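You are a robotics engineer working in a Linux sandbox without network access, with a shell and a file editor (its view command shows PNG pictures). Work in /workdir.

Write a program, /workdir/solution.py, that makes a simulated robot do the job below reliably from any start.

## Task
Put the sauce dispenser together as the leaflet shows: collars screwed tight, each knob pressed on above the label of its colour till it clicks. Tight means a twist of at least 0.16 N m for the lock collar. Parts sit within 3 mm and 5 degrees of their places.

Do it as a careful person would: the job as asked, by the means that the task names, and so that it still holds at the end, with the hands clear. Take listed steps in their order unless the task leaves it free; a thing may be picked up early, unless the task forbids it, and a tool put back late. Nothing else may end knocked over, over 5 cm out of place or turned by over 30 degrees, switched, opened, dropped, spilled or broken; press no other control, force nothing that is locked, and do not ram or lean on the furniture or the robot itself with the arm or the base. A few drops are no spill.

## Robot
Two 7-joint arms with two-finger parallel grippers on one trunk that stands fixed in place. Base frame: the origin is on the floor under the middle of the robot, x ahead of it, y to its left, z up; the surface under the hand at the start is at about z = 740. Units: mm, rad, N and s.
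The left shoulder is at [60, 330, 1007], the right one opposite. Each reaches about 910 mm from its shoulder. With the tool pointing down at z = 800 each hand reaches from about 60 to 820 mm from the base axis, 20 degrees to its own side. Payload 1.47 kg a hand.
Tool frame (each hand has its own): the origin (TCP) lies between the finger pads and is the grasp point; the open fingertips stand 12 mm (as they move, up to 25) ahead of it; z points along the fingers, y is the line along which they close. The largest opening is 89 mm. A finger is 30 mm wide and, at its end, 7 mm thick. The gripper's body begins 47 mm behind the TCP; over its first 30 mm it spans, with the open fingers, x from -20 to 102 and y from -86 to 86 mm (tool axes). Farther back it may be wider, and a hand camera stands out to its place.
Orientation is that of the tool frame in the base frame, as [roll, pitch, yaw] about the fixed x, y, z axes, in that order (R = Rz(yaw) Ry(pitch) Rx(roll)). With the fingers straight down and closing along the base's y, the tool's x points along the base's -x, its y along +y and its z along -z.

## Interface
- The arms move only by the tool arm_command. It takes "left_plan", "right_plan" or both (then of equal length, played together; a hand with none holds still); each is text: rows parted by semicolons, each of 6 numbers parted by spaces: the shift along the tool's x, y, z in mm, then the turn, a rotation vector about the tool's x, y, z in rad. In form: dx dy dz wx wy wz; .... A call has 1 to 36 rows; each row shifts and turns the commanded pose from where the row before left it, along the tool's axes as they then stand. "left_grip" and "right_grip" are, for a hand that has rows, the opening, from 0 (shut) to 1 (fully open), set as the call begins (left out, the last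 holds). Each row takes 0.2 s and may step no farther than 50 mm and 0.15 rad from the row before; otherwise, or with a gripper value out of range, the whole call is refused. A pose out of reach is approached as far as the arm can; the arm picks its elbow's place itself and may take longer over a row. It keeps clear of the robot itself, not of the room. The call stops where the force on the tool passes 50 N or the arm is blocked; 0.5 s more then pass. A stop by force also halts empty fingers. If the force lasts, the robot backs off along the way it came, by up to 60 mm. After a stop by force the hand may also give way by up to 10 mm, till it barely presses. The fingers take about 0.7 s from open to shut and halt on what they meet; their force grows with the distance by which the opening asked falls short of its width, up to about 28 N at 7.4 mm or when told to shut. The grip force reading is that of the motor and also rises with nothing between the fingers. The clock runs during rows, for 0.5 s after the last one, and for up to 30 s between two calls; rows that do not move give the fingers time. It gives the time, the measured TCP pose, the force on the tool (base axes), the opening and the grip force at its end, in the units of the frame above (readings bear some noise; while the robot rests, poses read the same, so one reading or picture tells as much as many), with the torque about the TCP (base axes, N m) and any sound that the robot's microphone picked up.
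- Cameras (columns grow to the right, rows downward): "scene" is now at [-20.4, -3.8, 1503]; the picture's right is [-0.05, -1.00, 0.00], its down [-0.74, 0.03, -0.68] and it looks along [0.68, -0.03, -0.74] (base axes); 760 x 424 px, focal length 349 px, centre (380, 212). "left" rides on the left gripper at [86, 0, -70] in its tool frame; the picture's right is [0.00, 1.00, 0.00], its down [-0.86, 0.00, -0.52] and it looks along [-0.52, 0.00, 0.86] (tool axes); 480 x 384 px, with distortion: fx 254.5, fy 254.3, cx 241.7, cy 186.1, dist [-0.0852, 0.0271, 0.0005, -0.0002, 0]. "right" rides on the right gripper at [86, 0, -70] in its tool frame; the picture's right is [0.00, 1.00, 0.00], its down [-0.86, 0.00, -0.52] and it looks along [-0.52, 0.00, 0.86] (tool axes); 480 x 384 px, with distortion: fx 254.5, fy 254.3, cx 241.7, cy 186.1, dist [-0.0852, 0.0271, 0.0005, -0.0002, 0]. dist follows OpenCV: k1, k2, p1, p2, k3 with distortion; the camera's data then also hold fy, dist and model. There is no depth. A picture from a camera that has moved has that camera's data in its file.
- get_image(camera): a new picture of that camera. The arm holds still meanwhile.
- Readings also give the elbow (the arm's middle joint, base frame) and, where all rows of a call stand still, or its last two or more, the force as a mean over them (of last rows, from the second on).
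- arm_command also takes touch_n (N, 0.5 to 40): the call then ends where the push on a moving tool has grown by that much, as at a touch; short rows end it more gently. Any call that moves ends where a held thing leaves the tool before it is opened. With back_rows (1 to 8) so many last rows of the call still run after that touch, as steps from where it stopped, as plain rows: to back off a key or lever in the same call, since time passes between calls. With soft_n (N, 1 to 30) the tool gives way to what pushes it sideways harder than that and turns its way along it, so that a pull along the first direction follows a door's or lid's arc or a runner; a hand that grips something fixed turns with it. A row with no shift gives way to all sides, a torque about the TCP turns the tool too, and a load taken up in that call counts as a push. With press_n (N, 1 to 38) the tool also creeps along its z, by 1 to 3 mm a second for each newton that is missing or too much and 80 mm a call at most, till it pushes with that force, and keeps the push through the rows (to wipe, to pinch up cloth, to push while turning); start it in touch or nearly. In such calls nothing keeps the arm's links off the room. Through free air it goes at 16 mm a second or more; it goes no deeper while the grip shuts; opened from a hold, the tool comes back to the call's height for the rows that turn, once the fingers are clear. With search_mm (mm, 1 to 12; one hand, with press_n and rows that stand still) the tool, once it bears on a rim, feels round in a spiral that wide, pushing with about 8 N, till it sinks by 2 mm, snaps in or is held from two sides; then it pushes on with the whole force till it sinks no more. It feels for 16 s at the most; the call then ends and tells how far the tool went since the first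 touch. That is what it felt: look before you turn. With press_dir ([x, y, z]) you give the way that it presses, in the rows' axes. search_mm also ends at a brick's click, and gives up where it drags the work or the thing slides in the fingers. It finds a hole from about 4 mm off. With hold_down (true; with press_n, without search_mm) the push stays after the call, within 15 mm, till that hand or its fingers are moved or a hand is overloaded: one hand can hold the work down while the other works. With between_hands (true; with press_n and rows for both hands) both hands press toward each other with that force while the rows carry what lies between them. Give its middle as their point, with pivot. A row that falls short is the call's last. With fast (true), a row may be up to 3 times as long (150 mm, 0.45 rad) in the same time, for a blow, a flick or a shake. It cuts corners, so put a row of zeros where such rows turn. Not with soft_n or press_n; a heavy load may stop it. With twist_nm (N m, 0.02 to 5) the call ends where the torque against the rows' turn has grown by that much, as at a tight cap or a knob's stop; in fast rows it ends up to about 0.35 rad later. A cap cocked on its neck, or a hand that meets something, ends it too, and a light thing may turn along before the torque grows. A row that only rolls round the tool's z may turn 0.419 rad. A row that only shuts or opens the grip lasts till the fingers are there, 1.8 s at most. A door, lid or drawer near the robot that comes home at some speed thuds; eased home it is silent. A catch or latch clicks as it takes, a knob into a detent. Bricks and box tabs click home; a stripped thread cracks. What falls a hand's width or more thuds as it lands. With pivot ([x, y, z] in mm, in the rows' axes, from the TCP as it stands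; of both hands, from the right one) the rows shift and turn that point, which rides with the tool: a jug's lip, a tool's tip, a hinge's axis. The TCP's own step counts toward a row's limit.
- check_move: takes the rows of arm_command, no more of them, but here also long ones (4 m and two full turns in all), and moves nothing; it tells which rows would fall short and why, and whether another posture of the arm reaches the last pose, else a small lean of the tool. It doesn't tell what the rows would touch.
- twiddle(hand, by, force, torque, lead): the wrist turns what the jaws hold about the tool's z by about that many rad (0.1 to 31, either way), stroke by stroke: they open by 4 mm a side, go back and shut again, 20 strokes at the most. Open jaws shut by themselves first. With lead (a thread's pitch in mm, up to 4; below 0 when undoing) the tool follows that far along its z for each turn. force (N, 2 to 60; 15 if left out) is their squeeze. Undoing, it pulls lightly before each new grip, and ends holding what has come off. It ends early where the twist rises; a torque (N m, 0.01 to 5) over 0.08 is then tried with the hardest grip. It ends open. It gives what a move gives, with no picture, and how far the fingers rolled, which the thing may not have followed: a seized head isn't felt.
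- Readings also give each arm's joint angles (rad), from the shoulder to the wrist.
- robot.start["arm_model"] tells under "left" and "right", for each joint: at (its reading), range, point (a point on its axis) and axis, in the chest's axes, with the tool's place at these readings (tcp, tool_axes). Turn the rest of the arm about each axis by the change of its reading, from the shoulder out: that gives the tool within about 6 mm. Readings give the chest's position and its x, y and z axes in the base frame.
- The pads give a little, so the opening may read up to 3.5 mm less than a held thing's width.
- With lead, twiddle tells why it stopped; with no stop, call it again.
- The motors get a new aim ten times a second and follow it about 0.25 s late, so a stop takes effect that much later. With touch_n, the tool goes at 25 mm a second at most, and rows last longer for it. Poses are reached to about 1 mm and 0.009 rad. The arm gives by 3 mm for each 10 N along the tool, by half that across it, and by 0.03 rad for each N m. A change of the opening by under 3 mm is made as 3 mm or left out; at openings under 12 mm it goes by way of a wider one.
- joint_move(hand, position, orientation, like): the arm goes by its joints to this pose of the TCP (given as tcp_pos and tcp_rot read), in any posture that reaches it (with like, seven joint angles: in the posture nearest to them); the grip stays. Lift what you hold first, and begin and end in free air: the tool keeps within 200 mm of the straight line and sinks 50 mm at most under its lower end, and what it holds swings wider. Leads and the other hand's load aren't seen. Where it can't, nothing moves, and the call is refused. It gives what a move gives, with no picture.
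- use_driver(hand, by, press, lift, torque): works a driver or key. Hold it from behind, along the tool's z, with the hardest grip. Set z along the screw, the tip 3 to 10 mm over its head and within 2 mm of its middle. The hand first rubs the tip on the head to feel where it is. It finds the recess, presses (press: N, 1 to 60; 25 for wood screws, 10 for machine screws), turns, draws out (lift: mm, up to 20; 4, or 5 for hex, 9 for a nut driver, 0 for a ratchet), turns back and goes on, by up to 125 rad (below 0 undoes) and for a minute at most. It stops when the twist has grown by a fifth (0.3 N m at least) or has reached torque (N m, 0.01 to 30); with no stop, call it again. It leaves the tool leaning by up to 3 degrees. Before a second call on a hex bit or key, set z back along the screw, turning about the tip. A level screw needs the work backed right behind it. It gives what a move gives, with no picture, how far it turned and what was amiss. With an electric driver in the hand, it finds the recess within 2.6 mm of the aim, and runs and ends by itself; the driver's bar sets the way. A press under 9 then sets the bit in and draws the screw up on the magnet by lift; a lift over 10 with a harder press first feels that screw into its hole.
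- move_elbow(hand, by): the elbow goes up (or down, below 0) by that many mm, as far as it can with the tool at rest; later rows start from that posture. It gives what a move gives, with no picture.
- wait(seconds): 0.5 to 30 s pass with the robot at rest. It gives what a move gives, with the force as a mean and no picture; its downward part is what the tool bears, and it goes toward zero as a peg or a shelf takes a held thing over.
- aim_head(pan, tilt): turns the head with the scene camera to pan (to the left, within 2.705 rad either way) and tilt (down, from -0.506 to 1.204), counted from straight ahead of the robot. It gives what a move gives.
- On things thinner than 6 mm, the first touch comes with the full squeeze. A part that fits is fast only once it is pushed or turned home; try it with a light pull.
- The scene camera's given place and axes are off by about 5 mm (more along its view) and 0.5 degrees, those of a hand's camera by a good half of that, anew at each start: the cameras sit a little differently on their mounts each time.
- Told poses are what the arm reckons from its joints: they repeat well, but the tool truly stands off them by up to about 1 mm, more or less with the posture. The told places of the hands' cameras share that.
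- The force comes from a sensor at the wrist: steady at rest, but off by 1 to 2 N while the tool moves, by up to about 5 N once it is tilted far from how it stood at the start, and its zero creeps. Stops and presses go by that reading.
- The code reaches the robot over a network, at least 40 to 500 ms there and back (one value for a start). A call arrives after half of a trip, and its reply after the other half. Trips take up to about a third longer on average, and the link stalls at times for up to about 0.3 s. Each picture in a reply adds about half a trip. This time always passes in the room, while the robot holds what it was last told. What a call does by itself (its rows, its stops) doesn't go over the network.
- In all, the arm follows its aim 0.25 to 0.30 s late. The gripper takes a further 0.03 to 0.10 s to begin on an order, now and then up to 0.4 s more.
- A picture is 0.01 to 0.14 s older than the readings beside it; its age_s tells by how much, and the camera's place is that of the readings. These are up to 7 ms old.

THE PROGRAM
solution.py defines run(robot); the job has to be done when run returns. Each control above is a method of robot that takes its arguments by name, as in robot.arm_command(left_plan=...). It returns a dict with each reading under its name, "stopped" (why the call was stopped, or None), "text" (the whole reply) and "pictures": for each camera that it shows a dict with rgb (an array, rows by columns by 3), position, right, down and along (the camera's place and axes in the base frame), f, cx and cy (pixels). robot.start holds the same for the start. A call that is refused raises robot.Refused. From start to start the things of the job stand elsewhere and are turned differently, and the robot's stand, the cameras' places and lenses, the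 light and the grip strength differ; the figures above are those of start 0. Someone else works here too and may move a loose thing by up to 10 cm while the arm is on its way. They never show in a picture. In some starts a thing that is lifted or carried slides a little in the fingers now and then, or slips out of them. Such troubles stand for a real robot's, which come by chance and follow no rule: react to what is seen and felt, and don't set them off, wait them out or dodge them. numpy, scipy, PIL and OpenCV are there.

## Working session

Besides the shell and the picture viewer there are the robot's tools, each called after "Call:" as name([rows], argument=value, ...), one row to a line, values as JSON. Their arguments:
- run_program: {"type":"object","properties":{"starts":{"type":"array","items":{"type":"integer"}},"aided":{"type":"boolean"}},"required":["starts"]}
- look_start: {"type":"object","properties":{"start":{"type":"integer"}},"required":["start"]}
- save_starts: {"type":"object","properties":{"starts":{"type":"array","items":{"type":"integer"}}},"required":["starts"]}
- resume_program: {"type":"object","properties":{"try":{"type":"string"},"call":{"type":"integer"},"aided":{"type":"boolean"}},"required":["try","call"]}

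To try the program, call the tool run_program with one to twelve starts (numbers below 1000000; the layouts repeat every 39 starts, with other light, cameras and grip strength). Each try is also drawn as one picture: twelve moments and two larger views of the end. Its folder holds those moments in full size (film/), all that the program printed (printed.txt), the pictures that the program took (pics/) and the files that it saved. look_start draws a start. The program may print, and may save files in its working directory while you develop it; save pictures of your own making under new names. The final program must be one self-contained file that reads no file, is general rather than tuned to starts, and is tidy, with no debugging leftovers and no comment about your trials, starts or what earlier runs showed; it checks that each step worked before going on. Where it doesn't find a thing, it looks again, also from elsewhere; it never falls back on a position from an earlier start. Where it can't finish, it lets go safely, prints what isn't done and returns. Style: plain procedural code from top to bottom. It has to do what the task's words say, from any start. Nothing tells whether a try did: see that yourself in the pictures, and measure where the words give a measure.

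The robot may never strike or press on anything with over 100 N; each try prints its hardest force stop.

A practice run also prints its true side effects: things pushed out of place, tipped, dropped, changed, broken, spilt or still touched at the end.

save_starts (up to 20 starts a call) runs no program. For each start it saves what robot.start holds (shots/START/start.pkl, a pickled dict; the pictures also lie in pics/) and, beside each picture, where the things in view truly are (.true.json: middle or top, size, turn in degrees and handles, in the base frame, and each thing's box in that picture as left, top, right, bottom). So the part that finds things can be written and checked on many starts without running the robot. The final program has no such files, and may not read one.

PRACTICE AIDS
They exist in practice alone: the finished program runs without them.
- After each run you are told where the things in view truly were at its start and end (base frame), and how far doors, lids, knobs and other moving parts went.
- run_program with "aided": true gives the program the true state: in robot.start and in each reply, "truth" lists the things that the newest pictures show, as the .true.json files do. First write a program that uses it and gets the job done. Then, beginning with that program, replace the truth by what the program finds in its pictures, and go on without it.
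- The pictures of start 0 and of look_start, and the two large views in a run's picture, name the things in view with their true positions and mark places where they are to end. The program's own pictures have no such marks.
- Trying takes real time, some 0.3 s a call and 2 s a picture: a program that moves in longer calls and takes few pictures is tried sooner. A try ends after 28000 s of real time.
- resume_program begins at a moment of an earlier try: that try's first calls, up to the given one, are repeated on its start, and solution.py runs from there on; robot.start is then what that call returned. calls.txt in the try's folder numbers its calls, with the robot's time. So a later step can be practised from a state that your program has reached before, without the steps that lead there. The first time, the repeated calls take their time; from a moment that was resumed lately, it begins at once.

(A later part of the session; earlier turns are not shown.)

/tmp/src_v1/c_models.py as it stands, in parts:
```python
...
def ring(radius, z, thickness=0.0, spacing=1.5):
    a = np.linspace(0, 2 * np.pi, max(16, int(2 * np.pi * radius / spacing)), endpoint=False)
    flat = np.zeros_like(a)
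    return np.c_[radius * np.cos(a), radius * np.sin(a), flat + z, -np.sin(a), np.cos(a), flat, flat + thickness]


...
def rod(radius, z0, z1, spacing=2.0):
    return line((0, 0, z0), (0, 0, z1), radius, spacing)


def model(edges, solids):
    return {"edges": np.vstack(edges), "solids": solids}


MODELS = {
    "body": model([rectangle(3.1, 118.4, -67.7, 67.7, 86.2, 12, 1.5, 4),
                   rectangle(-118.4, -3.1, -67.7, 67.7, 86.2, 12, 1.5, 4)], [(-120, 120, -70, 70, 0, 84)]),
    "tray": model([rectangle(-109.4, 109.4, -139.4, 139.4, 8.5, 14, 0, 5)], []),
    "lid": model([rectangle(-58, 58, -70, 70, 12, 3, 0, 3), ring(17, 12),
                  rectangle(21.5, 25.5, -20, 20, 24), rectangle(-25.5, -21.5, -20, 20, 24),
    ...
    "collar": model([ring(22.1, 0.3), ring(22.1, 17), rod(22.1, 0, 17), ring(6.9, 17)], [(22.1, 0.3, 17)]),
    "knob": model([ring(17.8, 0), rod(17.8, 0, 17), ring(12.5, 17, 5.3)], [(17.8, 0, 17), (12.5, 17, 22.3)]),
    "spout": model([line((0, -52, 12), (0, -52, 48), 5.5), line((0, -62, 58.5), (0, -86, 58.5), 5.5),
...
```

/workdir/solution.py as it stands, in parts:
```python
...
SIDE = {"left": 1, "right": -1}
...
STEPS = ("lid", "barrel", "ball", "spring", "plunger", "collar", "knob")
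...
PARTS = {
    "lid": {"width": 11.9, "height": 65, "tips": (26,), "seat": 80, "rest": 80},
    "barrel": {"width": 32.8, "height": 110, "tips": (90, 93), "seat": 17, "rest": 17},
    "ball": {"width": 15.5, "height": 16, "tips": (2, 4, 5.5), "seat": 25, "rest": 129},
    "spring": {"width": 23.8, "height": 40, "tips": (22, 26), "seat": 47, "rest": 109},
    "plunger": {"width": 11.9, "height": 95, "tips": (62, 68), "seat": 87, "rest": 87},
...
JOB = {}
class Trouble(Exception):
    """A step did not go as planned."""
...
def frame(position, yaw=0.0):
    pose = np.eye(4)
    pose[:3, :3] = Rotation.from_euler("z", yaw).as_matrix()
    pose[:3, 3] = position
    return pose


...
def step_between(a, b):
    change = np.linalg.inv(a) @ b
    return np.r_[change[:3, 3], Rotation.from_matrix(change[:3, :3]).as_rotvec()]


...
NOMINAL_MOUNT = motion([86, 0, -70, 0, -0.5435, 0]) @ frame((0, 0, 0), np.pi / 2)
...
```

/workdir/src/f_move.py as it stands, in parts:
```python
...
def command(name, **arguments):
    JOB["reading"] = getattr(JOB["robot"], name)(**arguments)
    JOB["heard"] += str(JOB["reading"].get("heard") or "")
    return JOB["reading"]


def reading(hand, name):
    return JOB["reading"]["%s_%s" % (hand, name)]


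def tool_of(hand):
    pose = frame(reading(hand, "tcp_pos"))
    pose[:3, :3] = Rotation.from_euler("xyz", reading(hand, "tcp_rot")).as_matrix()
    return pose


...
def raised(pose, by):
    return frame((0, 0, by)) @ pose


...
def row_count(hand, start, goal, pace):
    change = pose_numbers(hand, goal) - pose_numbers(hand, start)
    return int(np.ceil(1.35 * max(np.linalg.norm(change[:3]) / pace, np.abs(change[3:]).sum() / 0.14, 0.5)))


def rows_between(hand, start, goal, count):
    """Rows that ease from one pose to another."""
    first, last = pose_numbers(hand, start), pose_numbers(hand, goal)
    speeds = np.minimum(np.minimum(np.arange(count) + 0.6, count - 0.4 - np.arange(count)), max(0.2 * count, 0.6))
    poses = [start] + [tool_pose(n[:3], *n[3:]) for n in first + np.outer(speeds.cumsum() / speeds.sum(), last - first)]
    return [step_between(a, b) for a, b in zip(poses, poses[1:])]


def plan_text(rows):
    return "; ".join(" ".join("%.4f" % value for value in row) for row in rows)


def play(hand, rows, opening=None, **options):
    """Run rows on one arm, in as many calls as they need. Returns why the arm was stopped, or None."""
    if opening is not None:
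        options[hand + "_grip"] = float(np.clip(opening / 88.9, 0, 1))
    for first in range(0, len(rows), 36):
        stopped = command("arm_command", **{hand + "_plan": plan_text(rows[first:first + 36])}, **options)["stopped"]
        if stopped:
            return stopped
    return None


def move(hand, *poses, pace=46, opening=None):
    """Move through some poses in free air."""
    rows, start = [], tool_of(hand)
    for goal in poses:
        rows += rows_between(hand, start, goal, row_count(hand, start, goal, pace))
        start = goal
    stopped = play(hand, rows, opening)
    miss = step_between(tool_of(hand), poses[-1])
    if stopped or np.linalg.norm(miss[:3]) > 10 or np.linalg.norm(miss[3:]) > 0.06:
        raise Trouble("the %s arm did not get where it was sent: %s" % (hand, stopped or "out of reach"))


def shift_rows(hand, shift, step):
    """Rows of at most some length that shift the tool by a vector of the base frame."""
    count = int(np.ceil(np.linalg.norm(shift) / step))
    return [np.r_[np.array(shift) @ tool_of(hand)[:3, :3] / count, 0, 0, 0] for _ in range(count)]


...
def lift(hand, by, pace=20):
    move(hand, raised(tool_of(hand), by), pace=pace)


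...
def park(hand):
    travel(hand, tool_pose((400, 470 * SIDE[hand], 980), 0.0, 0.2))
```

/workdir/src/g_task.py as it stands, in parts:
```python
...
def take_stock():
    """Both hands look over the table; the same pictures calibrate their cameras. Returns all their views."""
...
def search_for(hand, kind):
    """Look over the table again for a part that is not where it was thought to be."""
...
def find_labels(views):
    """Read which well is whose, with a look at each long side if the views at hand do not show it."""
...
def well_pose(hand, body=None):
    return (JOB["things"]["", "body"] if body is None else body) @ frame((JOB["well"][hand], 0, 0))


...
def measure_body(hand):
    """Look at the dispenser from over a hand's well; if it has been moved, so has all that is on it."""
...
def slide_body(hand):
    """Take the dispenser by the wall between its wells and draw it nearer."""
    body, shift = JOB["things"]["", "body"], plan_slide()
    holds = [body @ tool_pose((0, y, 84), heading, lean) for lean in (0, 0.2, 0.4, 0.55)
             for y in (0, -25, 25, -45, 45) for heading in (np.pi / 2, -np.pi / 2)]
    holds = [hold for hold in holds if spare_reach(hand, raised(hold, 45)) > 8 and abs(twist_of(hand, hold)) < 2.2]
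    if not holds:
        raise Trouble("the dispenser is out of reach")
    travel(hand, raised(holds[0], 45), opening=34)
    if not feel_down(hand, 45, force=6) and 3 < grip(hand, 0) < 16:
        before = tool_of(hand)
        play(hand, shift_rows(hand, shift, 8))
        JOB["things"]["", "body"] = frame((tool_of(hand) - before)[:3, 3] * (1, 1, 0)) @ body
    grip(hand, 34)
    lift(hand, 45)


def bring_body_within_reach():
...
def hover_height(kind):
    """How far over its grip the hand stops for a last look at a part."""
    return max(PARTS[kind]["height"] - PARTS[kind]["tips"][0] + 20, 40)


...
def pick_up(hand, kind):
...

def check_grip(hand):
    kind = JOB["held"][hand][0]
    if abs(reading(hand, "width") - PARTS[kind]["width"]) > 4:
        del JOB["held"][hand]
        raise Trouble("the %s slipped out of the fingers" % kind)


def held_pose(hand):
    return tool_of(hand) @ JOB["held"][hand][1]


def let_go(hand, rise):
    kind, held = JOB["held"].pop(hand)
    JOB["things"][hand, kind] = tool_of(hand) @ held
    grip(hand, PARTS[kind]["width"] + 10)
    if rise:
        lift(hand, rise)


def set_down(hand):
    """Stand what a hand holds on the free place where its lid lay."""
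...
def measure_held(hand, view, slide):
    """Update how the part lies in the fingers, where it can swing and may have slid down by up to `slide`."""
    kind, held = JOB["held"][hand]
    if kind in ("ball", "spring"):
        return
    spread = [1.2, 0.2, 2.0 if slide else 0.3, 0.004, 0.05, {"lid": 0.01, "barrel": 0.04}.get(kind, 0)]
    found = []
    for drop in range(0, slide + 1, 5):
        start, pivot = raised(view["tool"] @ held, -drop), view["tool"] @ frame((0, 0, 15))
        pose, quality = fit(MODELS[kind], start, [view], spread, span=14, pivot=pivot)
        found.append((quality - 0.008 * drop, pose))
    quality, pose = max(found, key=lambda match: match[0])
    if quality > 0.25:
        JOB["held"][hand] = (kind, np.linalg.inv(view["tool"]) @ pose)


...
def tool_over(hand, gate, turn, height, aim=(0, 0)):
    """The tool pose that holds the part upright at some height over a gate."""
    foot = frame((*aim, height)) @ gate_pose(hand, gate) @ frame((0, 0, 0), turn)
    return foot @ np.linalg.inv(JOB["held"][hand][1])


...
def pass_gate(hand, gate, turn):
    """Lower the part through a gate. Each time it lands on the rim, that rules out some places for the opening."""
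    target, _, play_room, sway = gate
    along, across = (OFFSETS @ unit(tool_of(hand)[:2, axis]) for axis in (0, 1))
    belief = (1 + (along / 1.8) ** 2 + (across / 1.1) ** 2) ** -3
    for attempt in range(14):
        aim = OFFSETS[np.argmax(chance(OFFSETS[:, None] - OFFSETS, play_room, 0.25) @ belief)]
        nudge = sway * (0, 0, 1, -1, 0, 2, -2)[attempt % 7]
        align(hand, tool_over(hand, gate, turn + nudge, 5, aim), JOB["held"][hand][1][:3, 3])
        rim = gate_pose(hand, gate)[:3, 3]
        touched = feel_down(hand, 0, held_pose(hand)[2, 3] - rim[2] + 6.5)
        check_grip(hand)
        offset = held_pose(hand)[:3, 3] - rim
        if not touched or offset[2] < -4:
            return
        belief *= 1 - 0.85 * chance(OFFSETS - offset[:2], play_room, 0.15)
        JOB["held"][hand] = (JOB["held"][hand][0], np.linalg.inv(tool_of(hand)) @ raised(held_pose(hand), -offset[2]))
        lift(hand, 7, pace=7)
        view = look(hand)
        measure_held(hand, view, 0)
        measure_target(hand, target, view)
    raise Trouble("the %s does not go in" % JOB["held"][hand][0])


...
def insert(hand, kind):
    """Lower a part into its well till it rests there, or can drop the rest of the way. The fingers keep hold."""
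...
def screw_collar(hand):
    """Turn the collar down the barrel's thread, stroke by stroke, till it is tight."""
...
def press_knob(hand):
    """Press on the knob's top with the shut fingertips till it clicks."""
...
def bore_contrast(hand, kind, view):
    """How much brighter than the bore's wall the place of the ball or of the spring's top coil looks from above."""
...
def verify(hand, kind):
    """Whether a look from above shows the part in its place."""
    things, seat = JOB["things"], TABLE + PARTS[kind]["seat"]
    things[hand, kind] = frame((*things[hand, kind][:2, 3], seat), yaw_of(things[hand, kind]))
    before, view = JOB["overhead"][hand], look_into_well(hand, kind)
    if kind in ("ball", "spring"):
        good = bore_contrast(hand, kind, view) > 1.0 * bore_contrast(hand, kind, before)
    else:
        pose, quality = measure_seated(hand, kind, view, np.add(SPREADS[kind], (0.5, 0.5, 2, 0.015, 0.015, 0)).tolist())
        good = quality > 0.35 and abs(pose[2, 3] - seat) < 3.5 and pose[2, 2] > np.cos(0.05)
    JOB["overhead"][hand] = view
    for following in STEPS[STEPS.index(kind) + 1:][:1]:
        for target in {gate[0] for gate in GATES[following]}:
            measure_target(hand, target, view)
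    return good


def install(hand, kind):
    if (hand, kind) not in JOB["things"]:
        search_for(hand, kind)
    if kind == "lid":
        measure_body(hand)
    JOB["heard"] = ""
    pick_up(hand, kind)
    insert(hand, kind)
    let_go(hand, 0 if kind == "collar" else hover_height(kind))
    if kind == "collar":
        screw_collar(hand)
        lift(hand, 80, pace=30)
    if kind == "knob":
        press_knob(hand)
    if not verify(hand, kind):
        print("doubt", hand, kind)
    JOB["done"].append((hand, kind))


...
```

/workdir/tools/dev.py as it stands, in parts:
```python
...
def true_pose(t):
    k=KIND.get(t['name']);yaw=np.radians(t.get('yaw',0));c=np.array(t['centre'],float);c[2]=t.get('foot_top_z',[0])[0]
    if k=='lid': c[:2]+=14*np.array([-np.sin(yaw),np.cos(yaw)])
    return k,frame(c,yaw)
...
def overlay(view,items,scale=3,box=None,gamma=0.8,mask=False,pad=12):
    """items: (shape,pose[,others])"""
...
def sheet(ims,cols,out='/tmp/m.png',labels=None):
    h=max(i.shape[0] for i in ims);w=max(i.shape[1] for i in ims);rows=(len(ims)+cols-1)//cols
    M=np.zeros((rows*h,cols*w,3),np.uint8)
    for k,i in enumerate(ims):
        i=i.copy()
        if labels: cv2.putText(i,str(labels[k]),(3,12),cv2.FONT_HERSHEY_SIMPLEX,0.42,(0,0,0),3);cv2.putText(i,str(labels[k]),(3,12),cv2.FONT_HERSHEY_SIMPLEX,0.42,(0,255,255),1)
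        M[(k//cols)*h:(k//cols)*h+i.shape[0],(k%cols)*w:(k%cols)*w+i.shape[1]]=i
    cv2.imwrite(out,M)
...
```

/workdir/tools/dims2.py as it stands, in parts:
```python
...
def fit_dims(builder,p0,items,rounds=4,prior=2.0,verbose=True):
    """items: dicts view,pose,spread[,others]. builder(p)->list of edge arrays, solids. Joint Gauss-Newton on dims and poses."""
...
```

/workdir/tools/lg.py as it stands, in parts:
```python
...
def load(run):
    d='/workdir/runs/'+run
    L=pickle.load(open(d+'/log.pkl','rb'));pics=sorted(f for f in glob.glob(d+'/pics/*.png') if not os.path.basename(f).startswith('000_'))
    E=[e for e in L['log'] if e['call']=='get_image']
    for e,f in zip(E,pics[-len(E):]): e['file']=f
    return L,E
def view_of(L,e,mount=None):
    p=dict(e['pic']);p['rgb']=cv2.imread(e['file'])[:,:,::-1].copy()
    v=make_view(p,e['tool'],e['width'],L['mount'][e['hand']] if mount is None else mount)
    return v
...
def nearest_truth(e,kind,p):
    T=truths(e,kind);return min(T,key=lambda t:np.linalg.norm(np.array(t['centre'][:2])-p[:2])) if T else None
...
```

```bash
cd /workdir; cat tools/dims2.py; cat tools/dev.py
```

```text
exec(open('/workdir/tools/lg.py').read())
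def fit_dims(builder,p0,items,rounds=4,prior=2.0,verbose=True):
    """items: dicts view,pose,spread[,others]. builder(p)->list of edge arrays, solids. Joint Gauss-Newton on dims and poses."""
    p=np.array(p0,float);poses=[it['pose'] for it in items]
    for r in range(rounds):
        shape=model(*builder(p));H=np.eye(len(p))/prior**2;g=(np.array(p0)-p)/prior**2;Q=[]
        for k,it in enumerate(items):
            v=it['view'];oth=it.get('others',())
            poses[k],q=fit(shape,it['pose'],[v],it['spread'],span=it.get('span',8),others=oth);Q.append(q)
            if q<0.3: continue
            J,off,st=edge_matches(shape,poses[k],poses[k],v,3,oth)
            P,T=outline(shape,poses[k],v,oth);px=project(v,P);al=unit(project(v,P+0.05*T)-px);n=al[:,::-1]*(1,-1)
            D=[]
            from scipy.spatial import cKDTree
            for i in range(len(p)):
                d=p.copy();d[i]+=0.02;P2,T2=outline(model(*builder(d)),poses[k],v,oth)
                j=cKDTree(np.c_[P2,3*T2]).query(np.c_[P,3*T])[1]
                dd=((project(v,P2[j])-px)*n).sum(1)/0.02;dd[np.linalg.norm(P2[j]-P,axis=1)>1.2]=0;D.append(np.clip(dd,-8,8))
            D=np.array(D).T
            w=st*np.exp(-0.5*(off/(1.3 if r<2 else 0.9))**2);w/=w.sum(1,keepdims=True)+0.3;W=w.sum(1);b=(w*off).sum(1)
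            A=(J.T*W)@J+np.diag(np.maximum(it['spread'],1e-5)**-2.0);B=(J.T*W)@D
            H+=(D.T*W)@D-B.T@np.linalg.solve(A,B);g+=D.T@b-B.T@np.linalg.solve(A,J.T@b)
        p=p+np.linalg.solve(H,g)
        if verbose: print(p,'q',np.mean(Q).round(3),len(Q))
    if verbose: print('sigma',np.sqrt(np.diag(np.linalg.inv(H))))
    return p,poses
def loose_items(runs,kind,stages=None,maxd=400):
    out=[]
    for run in runs:
        L,E=load(run)
        for e in E:
            for t in truths(e,kind):
                k,pose=true_pose(t)
                if t['tilt']>0 or (e['held'] and e['held'][0]==kind): continue
                if stages and not(e['stage'] and e['stage'][-1][0] in stages): continue
                v=view_of(L,e);c=np.array(t['centre'])
                if np.linalg.norm(v['eye']-c)<maxd and shows(v,c[None])[0]: out.append(dict(view=v,pose=pose,run=run,n=e['n'],e=e))
    return out
def close_items(runs,kind,which,maxtilt=1):
    """which: 'held','loose','seated'"""
    out=[]
    for run in runs:
        L,E=load(run)
        for e in E:
            st=[s[0] for s in e['stage']]
            if not st or st[-1] in('find_labels','survey','measure_body'): continue
            h=e['hand'];held=e['held']
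            if which=='held':
                if not held or held[0]!=kind: continue
                pose=e['tool']@held[1]
            else:
                pose=e['things'].get((h,kind))
                if pose is None or (which=='loose')!=(pose[2,3]<750) or (which=='loose' and e['stage'][0][2:3]!=(kind,) and e['stage'][-1][2:3]!=(kind,)): continue
            t=nearest_truth(e,kind,pose[:3,3])
            if t is None or t['tilt']>maxtilt: continue
            tp=true_pose(t)[1];tp[2,3]=(np.mean(t['foot_top_z'])+t['centre'][2])/2-t['size'][2]/2 if which=='held' else tp[2,3]
            if np.linalg.norm(tp[:2,3]-pose[:2,3])>8: continue
            v=view_of(L,e)
            if np.linalg.norm(v['eye']-tp[:3,3])>330: continue
            if held and which!='held': v['load']=(hull_of(held[0]),e['tool']@held[1])
            oth=[(MODELS[k]['solids'],p) for (hh,k),p in e['things'].items() if hh==h and k!=kind and k in('lid','collar','barrel') and p[2,3]>750 and not (kind=='lid' and k=='barrel' and 0)] if which=='seated' else []
            out.append(dict(view=v,pose=tp,run=run,n=e['n'],e=e,others=oth,est=pose,truth=t))
    return out
"""loads the src modules into one namespace, as the final file would"""
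import glob,pickle,numpy as np
def build(skip=()):
    return ''.join(open(f).read() for f in sorted(glob.glob('/workdir/src/*.py')) if not any(s in f for s in skip))
exec(compile(build(),'solution','exec'))
np.set_printoptions(precision=2,suppress=True,linewidth=170)
SURVEYS=[0,6,23,19,1,4,10,15,18,21,24,25,29,33,37,38]
def survey_data(s):
    return pickle.load(open(glob.glob(f'/workdir/runs/01[23]_start{s}/survey.pkl')[0],'rb'))
def truth_of(D):
    th={}
    for d in D:
        for t in d['truth'] or []: th[(t['name'],tuple(t['centre']))]=t
    return list(th.values())
KIND={'sauce dispenser':'body','spout lid':'lid','pump barrel':'barrel','valve ball':'ball','pump spring':'spring','pump plunger':'plunger','lock collar':'collar','red pump knob':'knob','yellow pump knob':'knob','first pump tray':'tray','second pump tray':'tray'}
def true_pose(t):
    k=KIND.get(t['name']);yaw=np.radians(t.get('yaw',0));c=np.array(t['centre'],float);c[2]=t.get('foot_top_z',[0])[0]
    if k=='lid': c[:2]+=14*np.array([-np.sin(yaw),np.cos(yaw)])
    return k,frame(c,yaw)
import cv2
def nominal():
    a=np.radians(31.14);N=np.eye(4);N[:3,:3]=np.array([[0,1,0],[-np.cos(a),0,-np.sin(a)],[-np.sin(a),0,np.cos(a)]]).T;N[:3,3]=[86,0,-70];return N
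def told(p):
    T=np.eye(4);T[:3,:3]=Rotation.from_matrix(np.array([p['right'],p['down'],p['along']]).T).as_matrix();T[:3,3]=p['position'];return T
def overlay(view,items,scale=3,box=None,gamma=0.8,mask=False,pad=12):
    """items: (shape,pose[,others])"""
    px=[]
    for it in items:
        P,_=outline(it[0],it[1],view,*it[2:]);px.append(project(view,P) if len(P) else np.zeros((0,2)))
    im=(255*(view['rgb']/255)**gamma).astype(np.uint8)[:,:,::-1].copy()
    if mask: im[view['clear']==0,1]//=2
    if box is None: box=(0,0,480,384)
    elif isinstance(box,int):
        c=project(view,place(items[0][1],[0,0,items[0][0]['edges'][:,2].mean()]));x0=int(np.clip(c[0]-box//2,0,480-box));y0=int(np.clip(c[1]-box//2,0,384-box));box=(x0,y0,x0+box,y0+box)
    im=cv2.resize(im[box[1]:box[3],box[0]:box[2]],None,fx=scale,fy=scale,interpolation=cv2.INTER_CUBIC)
    for k,p in enumerate(px):
        for u in p:
            q=(u-box[:2]+0.5)*scale-0.5
            cv2.circle(im,(int(q[0]*16),int(q[1]*16)),12,[(0,0,255),(0,200,0),(255,0,255),(255,128,0)][k%4],-1,cv2.LINE_AA,4)
    return im
def sheet(ims,cols,out='/tmp/m.png',labels=None):
    h=max(i.shape[0] for i in ims);w=max(i.shape[1] for i in ims);rows=(len(ims)+cols-1)//cols
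    M=np.zeros((rows*h,cols*w,3),np.uint8)
    for k,i in enumerate(ims):
        i=i.copy()
        if labels: cv2.putText(i,str(labels[k]),(3,12),cv2.FONT_HERSHEY_SIMPLEX,0.42,(0,0,0),3);cv2.putText(i,str(labels[k]),(3,12),cv2.FONT_HERSHEY_SIMPLEX,0.42,(0,255,255),1)
        M[(k//cols)*h:(k//cols)*h+i.shape[0],(k%cols)*w:(k%cols)*w+i.shape[1]]=i
    cv2.imwrite(out,M)
import json
def layout(s):
    th={}
    for c in ('scene','left','right'):
        for t in json.load(open(f'/workdir/shots/{s}/pics/000_{c}.true.json'))['things']: th[(t['name'],tuple(t['centre']))]=t
    return [x for x in map(true_pose,th.values()) if x[0]]
```

```bash
cd /workdir; cat > /tmp/a.py <<'E'
exec(open('/workdir/tools/dims2.py').read())
L,E=load('016_start1')
ims=[];lab=[]
for e in E:
    if e['n'] in (311,317,332,338):
        v=view_of(L,e);p=e['tool']@e['held'][1] if e['held'] else e['things']['left','knob']
        t=nearest_truth(e,'knob',p[:3,3]);print(t)
        tp=true_pose(t)[1]
        a=overlay(v,[(MODELS['knob'],tp)],4,110);ims.append(a)
        v2=dict(v);v2['clear']=np.zeros_like(v['clear']);ims.append(overlay(v2,[(MODELS['knob'],tp)],4,110));lab+=[e['n']]*2
sheet(ims,4,labels=lab)
E
python3 /tmp/a.py
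```

```text
{'name': 'red pump knob', 'centre': [398.0, 266.0, 751.0], 'size': [36.0, 36.0, 23.0], 'yaw': 177.0, 'tilt': 0, 'foot_top_z': [740.0, 763.0]}
{'name': 'red pump knob', 'centre': [580.0, 5.0, 970.0], 'size': [36.0, 36.0, 23.0], 'yaw': 155.0, 'tilt': 0, 'foot_top_z': [958.0, 981.0]}
{'name': 'red pump knob', 'centre': [581.0, 6.0, 924.0], 'size': [36.0, 36.0, 23.0], 'yaw': 155.0, 'tilt': 0, 'foot_top_z': [912.0, 935.0]}
{'name': 'red pump knob', 'centre': [581.0, 6.0, 970.0], 'size': [36.0, 36.0, 23.0], 'yaw': 156.0, 'tilt': 0, 'foot_top_z': [958.0, 982.0]}
```

View /tmp/m.png

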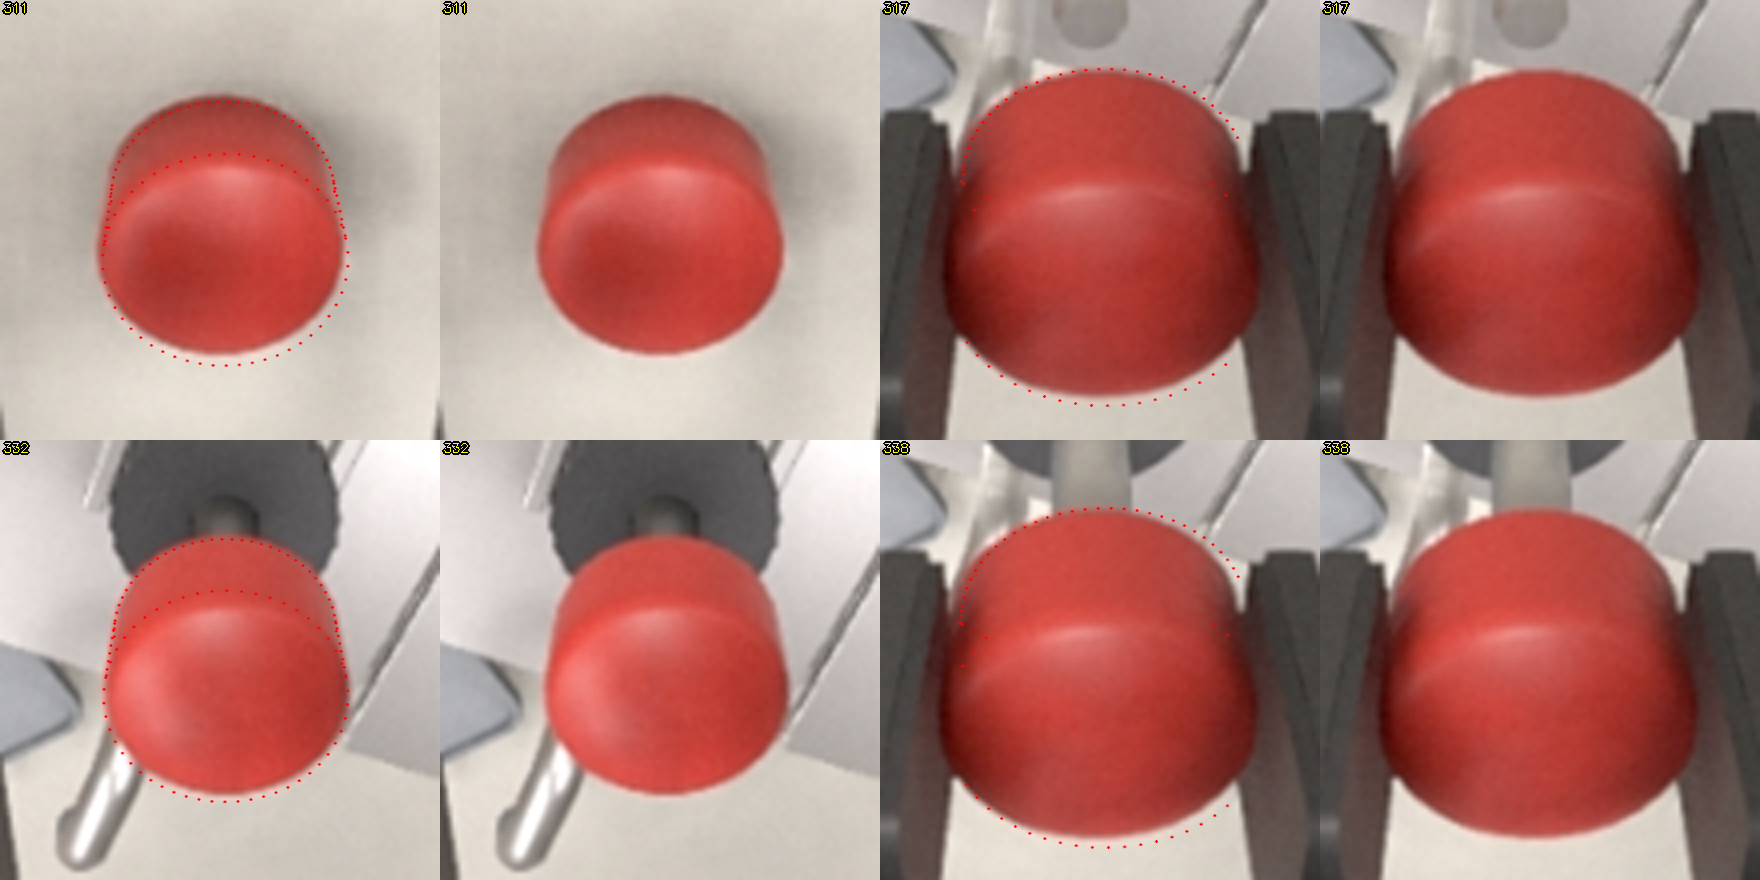

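```bash
cd /workdir; cat > /tmp/a.py <<'E'
exec(open('/workdir/tools/dims2.py').read())
L,E=load('016_start1')
items=[]
for e in E:
    if e['n'] in (311,317,332,338):
        v=view_of(L,e);p=e['tool']@e['held'][1] if e['held'] else e['things']['left','knob']
        t=nearest_truth(e,'knob',p[:3,3]);tp=true_pose(t)[1]
        items.append(dict(view=v,pose=tp,spread=[1.5,1.5,0.4,0,0,0]))
def b(p):
    r,h,t,rr=p
    return [ring(r,0),rod(r,0,h),ring(rr,h,t)],[(r,0,h)]
p,poses=fit_dims(b,[17.8,17,2,16],items,rounds=6)
sh=model(*b(p))
sheet([overlay(it['view'],[(sh,po)],4,110) for it,po in zip(items,poses)],4)
for it,po in zip(items,poses): print(po[:3,3]-it['pose'][:3,3])
E
python3 /tmp/a.py
```

```text
[17.82 17.16  1.91 15.92] q 0.511 4
[17.82 17.27  1.86 15.87] q 0.513 4
[17.83 17.29  1.87 15.83] q 0.514 4
[17.83 17.3   1.89 15.81] q 0.517 4
[17.83 17.32  1.9  15.78] q 0.515 4
[17.82 17.31  1.92 15.76] q 0.517 4
sigma [0.11 0.2  0.05 0.06]
[ 0.93  0.52 -0.28]
[0.21 0.65 0.1 ]
[ 0.4  -0.46  0.11]
[ 0.3   1.09 -0.08]
```

View /tmp/m.png

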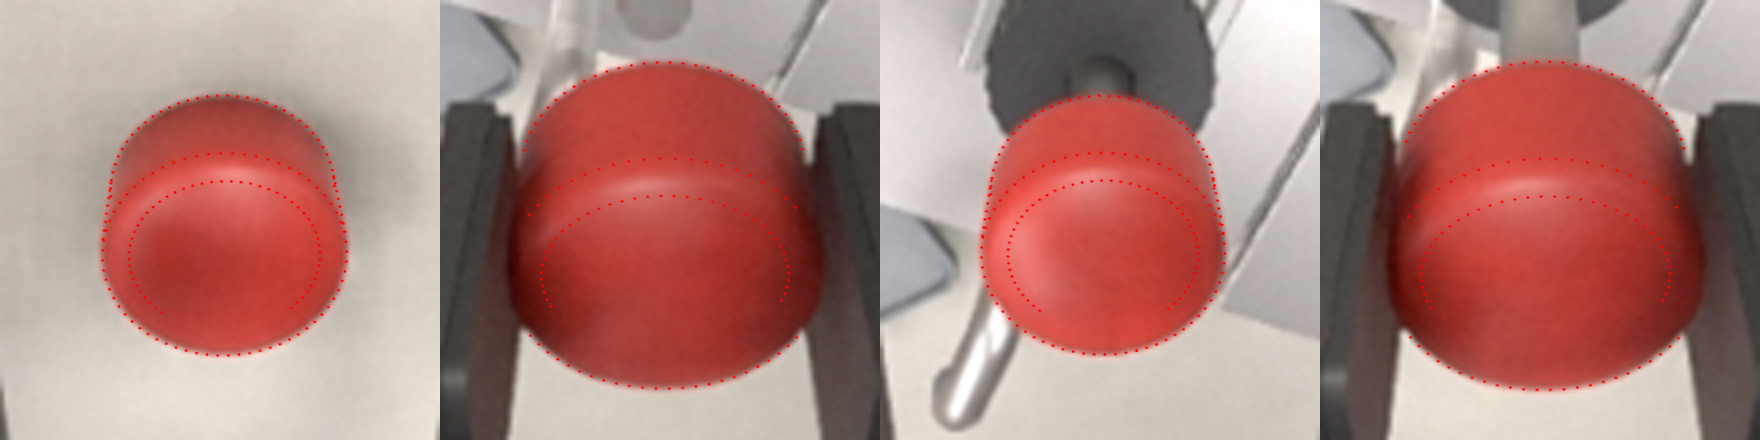

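```bash
cd /workdir; python3 - <<'E'
import re
def sub(path,a,b):
    s=open(path).read();assert s.count(a)==1,(path,a,s.count(a));open(path,'w').write(s.replace(a,b))
sub('src/c_models.py','''"knob": model([ring(17.8, 0), rod(17.8, 0, 17), ring(12.5, 17, 5.3)], [(17.8, 0, 17), (12.5, 17, 22.3)]),''',
'''"knob": model([ring(17.8, 0), rod(17.8, 0, 17), ring(15.8, 17.3, 1.9)], [(17.8, 0, 17.3), (15.5, 17, 21)]),''')
sub('src/f_move.py','''def move(hand, *poses, pace=46, opening=None):
    """Move through some poses in free air."""
    rows, start = [], tool_of(hand)
    for goal in poses:
        rows += rows_between(hand, start, goal, row_count(hand, start, goal, pace))
        start = goal
    stopped = play(hand, rows, opening)
    miss = step_between(tool_of(hand), poses[-1])
    if stopped or np.linalg.norm(miss[:3]) > 10 or np.linalg.norm(miss[3:]) > 0.06:
''','''def check_grip(hand):
    if hand in JOB["held"] and abs(reading(hand, "width") - PARTS[JOB["held"][hand][0]]["width"]) > 4:
        kind, held = JOB["held"].pop(hand)
        JOB["lost"][hand] = tool_of(hand) @ held
        raise Trouble("the %s slipped out of the fingers" % kind)


def move(hand, *poses, pace=46, opening=None):
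    """Move through some poses in free air. After a push the arm's aim may be off, so a miss gets a second try."""
    for goals in (poses, poses[-1:]):
        rows, start = [], tool_of(hand)
        for goal in goals:
            rows += rows_between(hand, start, goal, row_count(hand, start, goal, pace))
            start = goal
        stopped = play(hand, rows, opening)
        miss = step_between(tool_of(hand), poses[-1])
        if stopped or (np.linalg.norm(miss[:3]) < 4 and np.linalg.norm(miss[3:]) < 0.03):
            break
    if stopped or np.linalg.norm(miss[:3]) > 10 or np.linalg.norm(miss[3:]) > 0.06:
''')
sub('src/f_move.py','''        stopped = command("arm_command", **{hand + "_plan": plan_text(rows[first:first + 36])}, **options)["stopped"]
        if stopped:
''','''        stopped = command("arm_command", **{hand + "_plan": plan_text(rows[first:first + 36])}, **options)["stopped"]
        check_grip(hand)
        if stopped:
''')
g='src/g_task.py'
sub(g,'''def check_grip(hand):
    kind = JOB["held"][hand][0]
    if abs(reading(hand, "width") - PARTS[kind]["width"]) > 4:
        del JOB["held"][hand]
        raise Trouble("the %s slipped out of the fingers" % kind)


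''','')
s=open(g).read();s=re.sub(r' +check_grip\(hand\)\n','',s);open(g,'w').write(s)
sub(g,'''        before = tool_of(hand)
        play(hand, shift_rows(hand, shift, 8))
        JOB["things"]["", "body"] = frame((tool_of(hand) - before)[:3, 3] * (1, 1, 0)) @ body
''','''        goal = tool_of(hand)[:3, 3] + shift
        play(hand, shift_rows(hand, shift, 8))
        # The arm gives under the drag: pull on by as much, then take the strain off again.
        lag = np.clip(goal - tool_of(hand)[:3, 3], -15, 15) * (1, 1, 0)
        play(hand, shift_rows(hand, lag, 4) + [np.zeros(6)] + shift_rows(hand, -lag, 4))
        JOB["things"]["", "body"] = frame((shift + tool_of(hand)[:3, 3] - goal) * (1, 1, 0)) @ body
''')
sub(g,'''    spread = [1.2, 0.2, 2.0 if slide else 0.3, 0.004, 0.05, {"lid": 0.01, "barrel": 0.04}.get(kind, 0)]
''','''    swing = 0.02 if kind in ("collar", "knob") else 0.05
    spread = [1.2, 0.2, 2.0 if slide else 0.3, 0.004, swing, {"lid": 0.01, "barrel": 0.04}.get(kind, 0)]
''')
sub(g,'''    for attempt in range(14):
        aim =''','''    height = 13 if JOB["held"][hand][0] == "spring" else 5
    for attempt in range(14):
        aim =''')
sub(g,"tool_over(hand, gate, turn + nudge, 5, aim)","tool_over(hand, gate, turn + nudge, height, aim)")
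sub(g,'''        JOB["held"][hand] = (JOB["held"][hand][0], np.linalg.inv(tool_of(hand)) @ raised(held_pose(hand), -offset[2]))
        lift(hand, 7, pace=7)
''','''        slid = raised(held_pose(hand), -max(offset[2], 0))
        JOB["held"][hand] = (JOB["held"][hand][0], np.linalg.inv(tool_of(hand)) @ slid)
        lift(hand, 7 - min(offset[2], 0), pace=7)
''')
s=open(g).read();i=s.index('def install(hand, kind):')
s=s[:i]+'''def at_well(hand, pose):
    return pose is not None and np.linalg.norm((pose - well_pose(hand))[:2, 3]) < 15


def try_step(hand, kind):
    things = JOB["things"]
    if at_well(hand, JOB["lost"].get(hand)):
        things[hand, kind] = JOB["lost"].pop(hand)
    if not at_well(hand, things.get((hand, kind))):
        if (hand, kind) not in things:
            search_for(hand, kind)
        if kind == "lid":
            measure_body(hand)
        JOB["heard"] = ""
        pick_up(hand, kind)
        insert(hand, kind)
        let_go(hand, 0 if kind == "collar" else hover_height(kind))
    if kind == "collar":
        screw_collar(hand)
        lift(hand, 80, pace=30)
    if kind == "knob":
        press_knob(hand)
    if not verify(hand, kind):
        del things[hand, kind]
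        raise Trouble("the %s is not in its place" % kind)


def install(hand, kind):
    """Do one step of the leaflet at one well, with a few tries."""
    for _ in range(3):
        try:
            if hand in JOB["held"]:
                set_down(hand)
            try_step(hand, kind)
            JOB["done"].append((hand, kind))
            JOB["lost"].pop(hand, None)
            return
        except Trouble as trouble:
            print("%s hand: %s" % (hand, trouble))
            if "not to be found" in str(trouble):
                break
    raise Trouble("the %s could not be fitted" % kind)


def assemble():
    find_labels(take_stock())
    bring_body_within_reach()
    hands = list(SIDE)
    for kind in STEPS:
        for hand in hands:
            install(hand, kind)
        hands.reverse()


def run(robot):
    JOB.clear()
    JOB.update(robot=robot, reading=robot.start, heard="", mount=dict.fromkeys(SIDE, NOMINAL_MOUNT), things={},
               misses={(hand, kind): [] for hand in SIDE for kind in STEPS}, held={}, done=[], overhead={}, bench={},
               lost={})
    try:
        assemble()
    except (Trouble, robot.Refused) as trouble:
        print("Not finished:", trouble)
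    for hand in SIDE:
        park(hand)
'''
s=s.replace('''> 1.0 * bore_contrast(hand, kind, before)''','''> 1.15 * bore_contrast(hand, kind, before)''')
open(g,'w').write(s)
E
tools/build.sh; python3 -c "import ast;ast.parse(open('/workdir/solution.py').read())"; python3 -m pyflakes solution.py 2>/dev/null | head
```

```text
1575 solution.py
```

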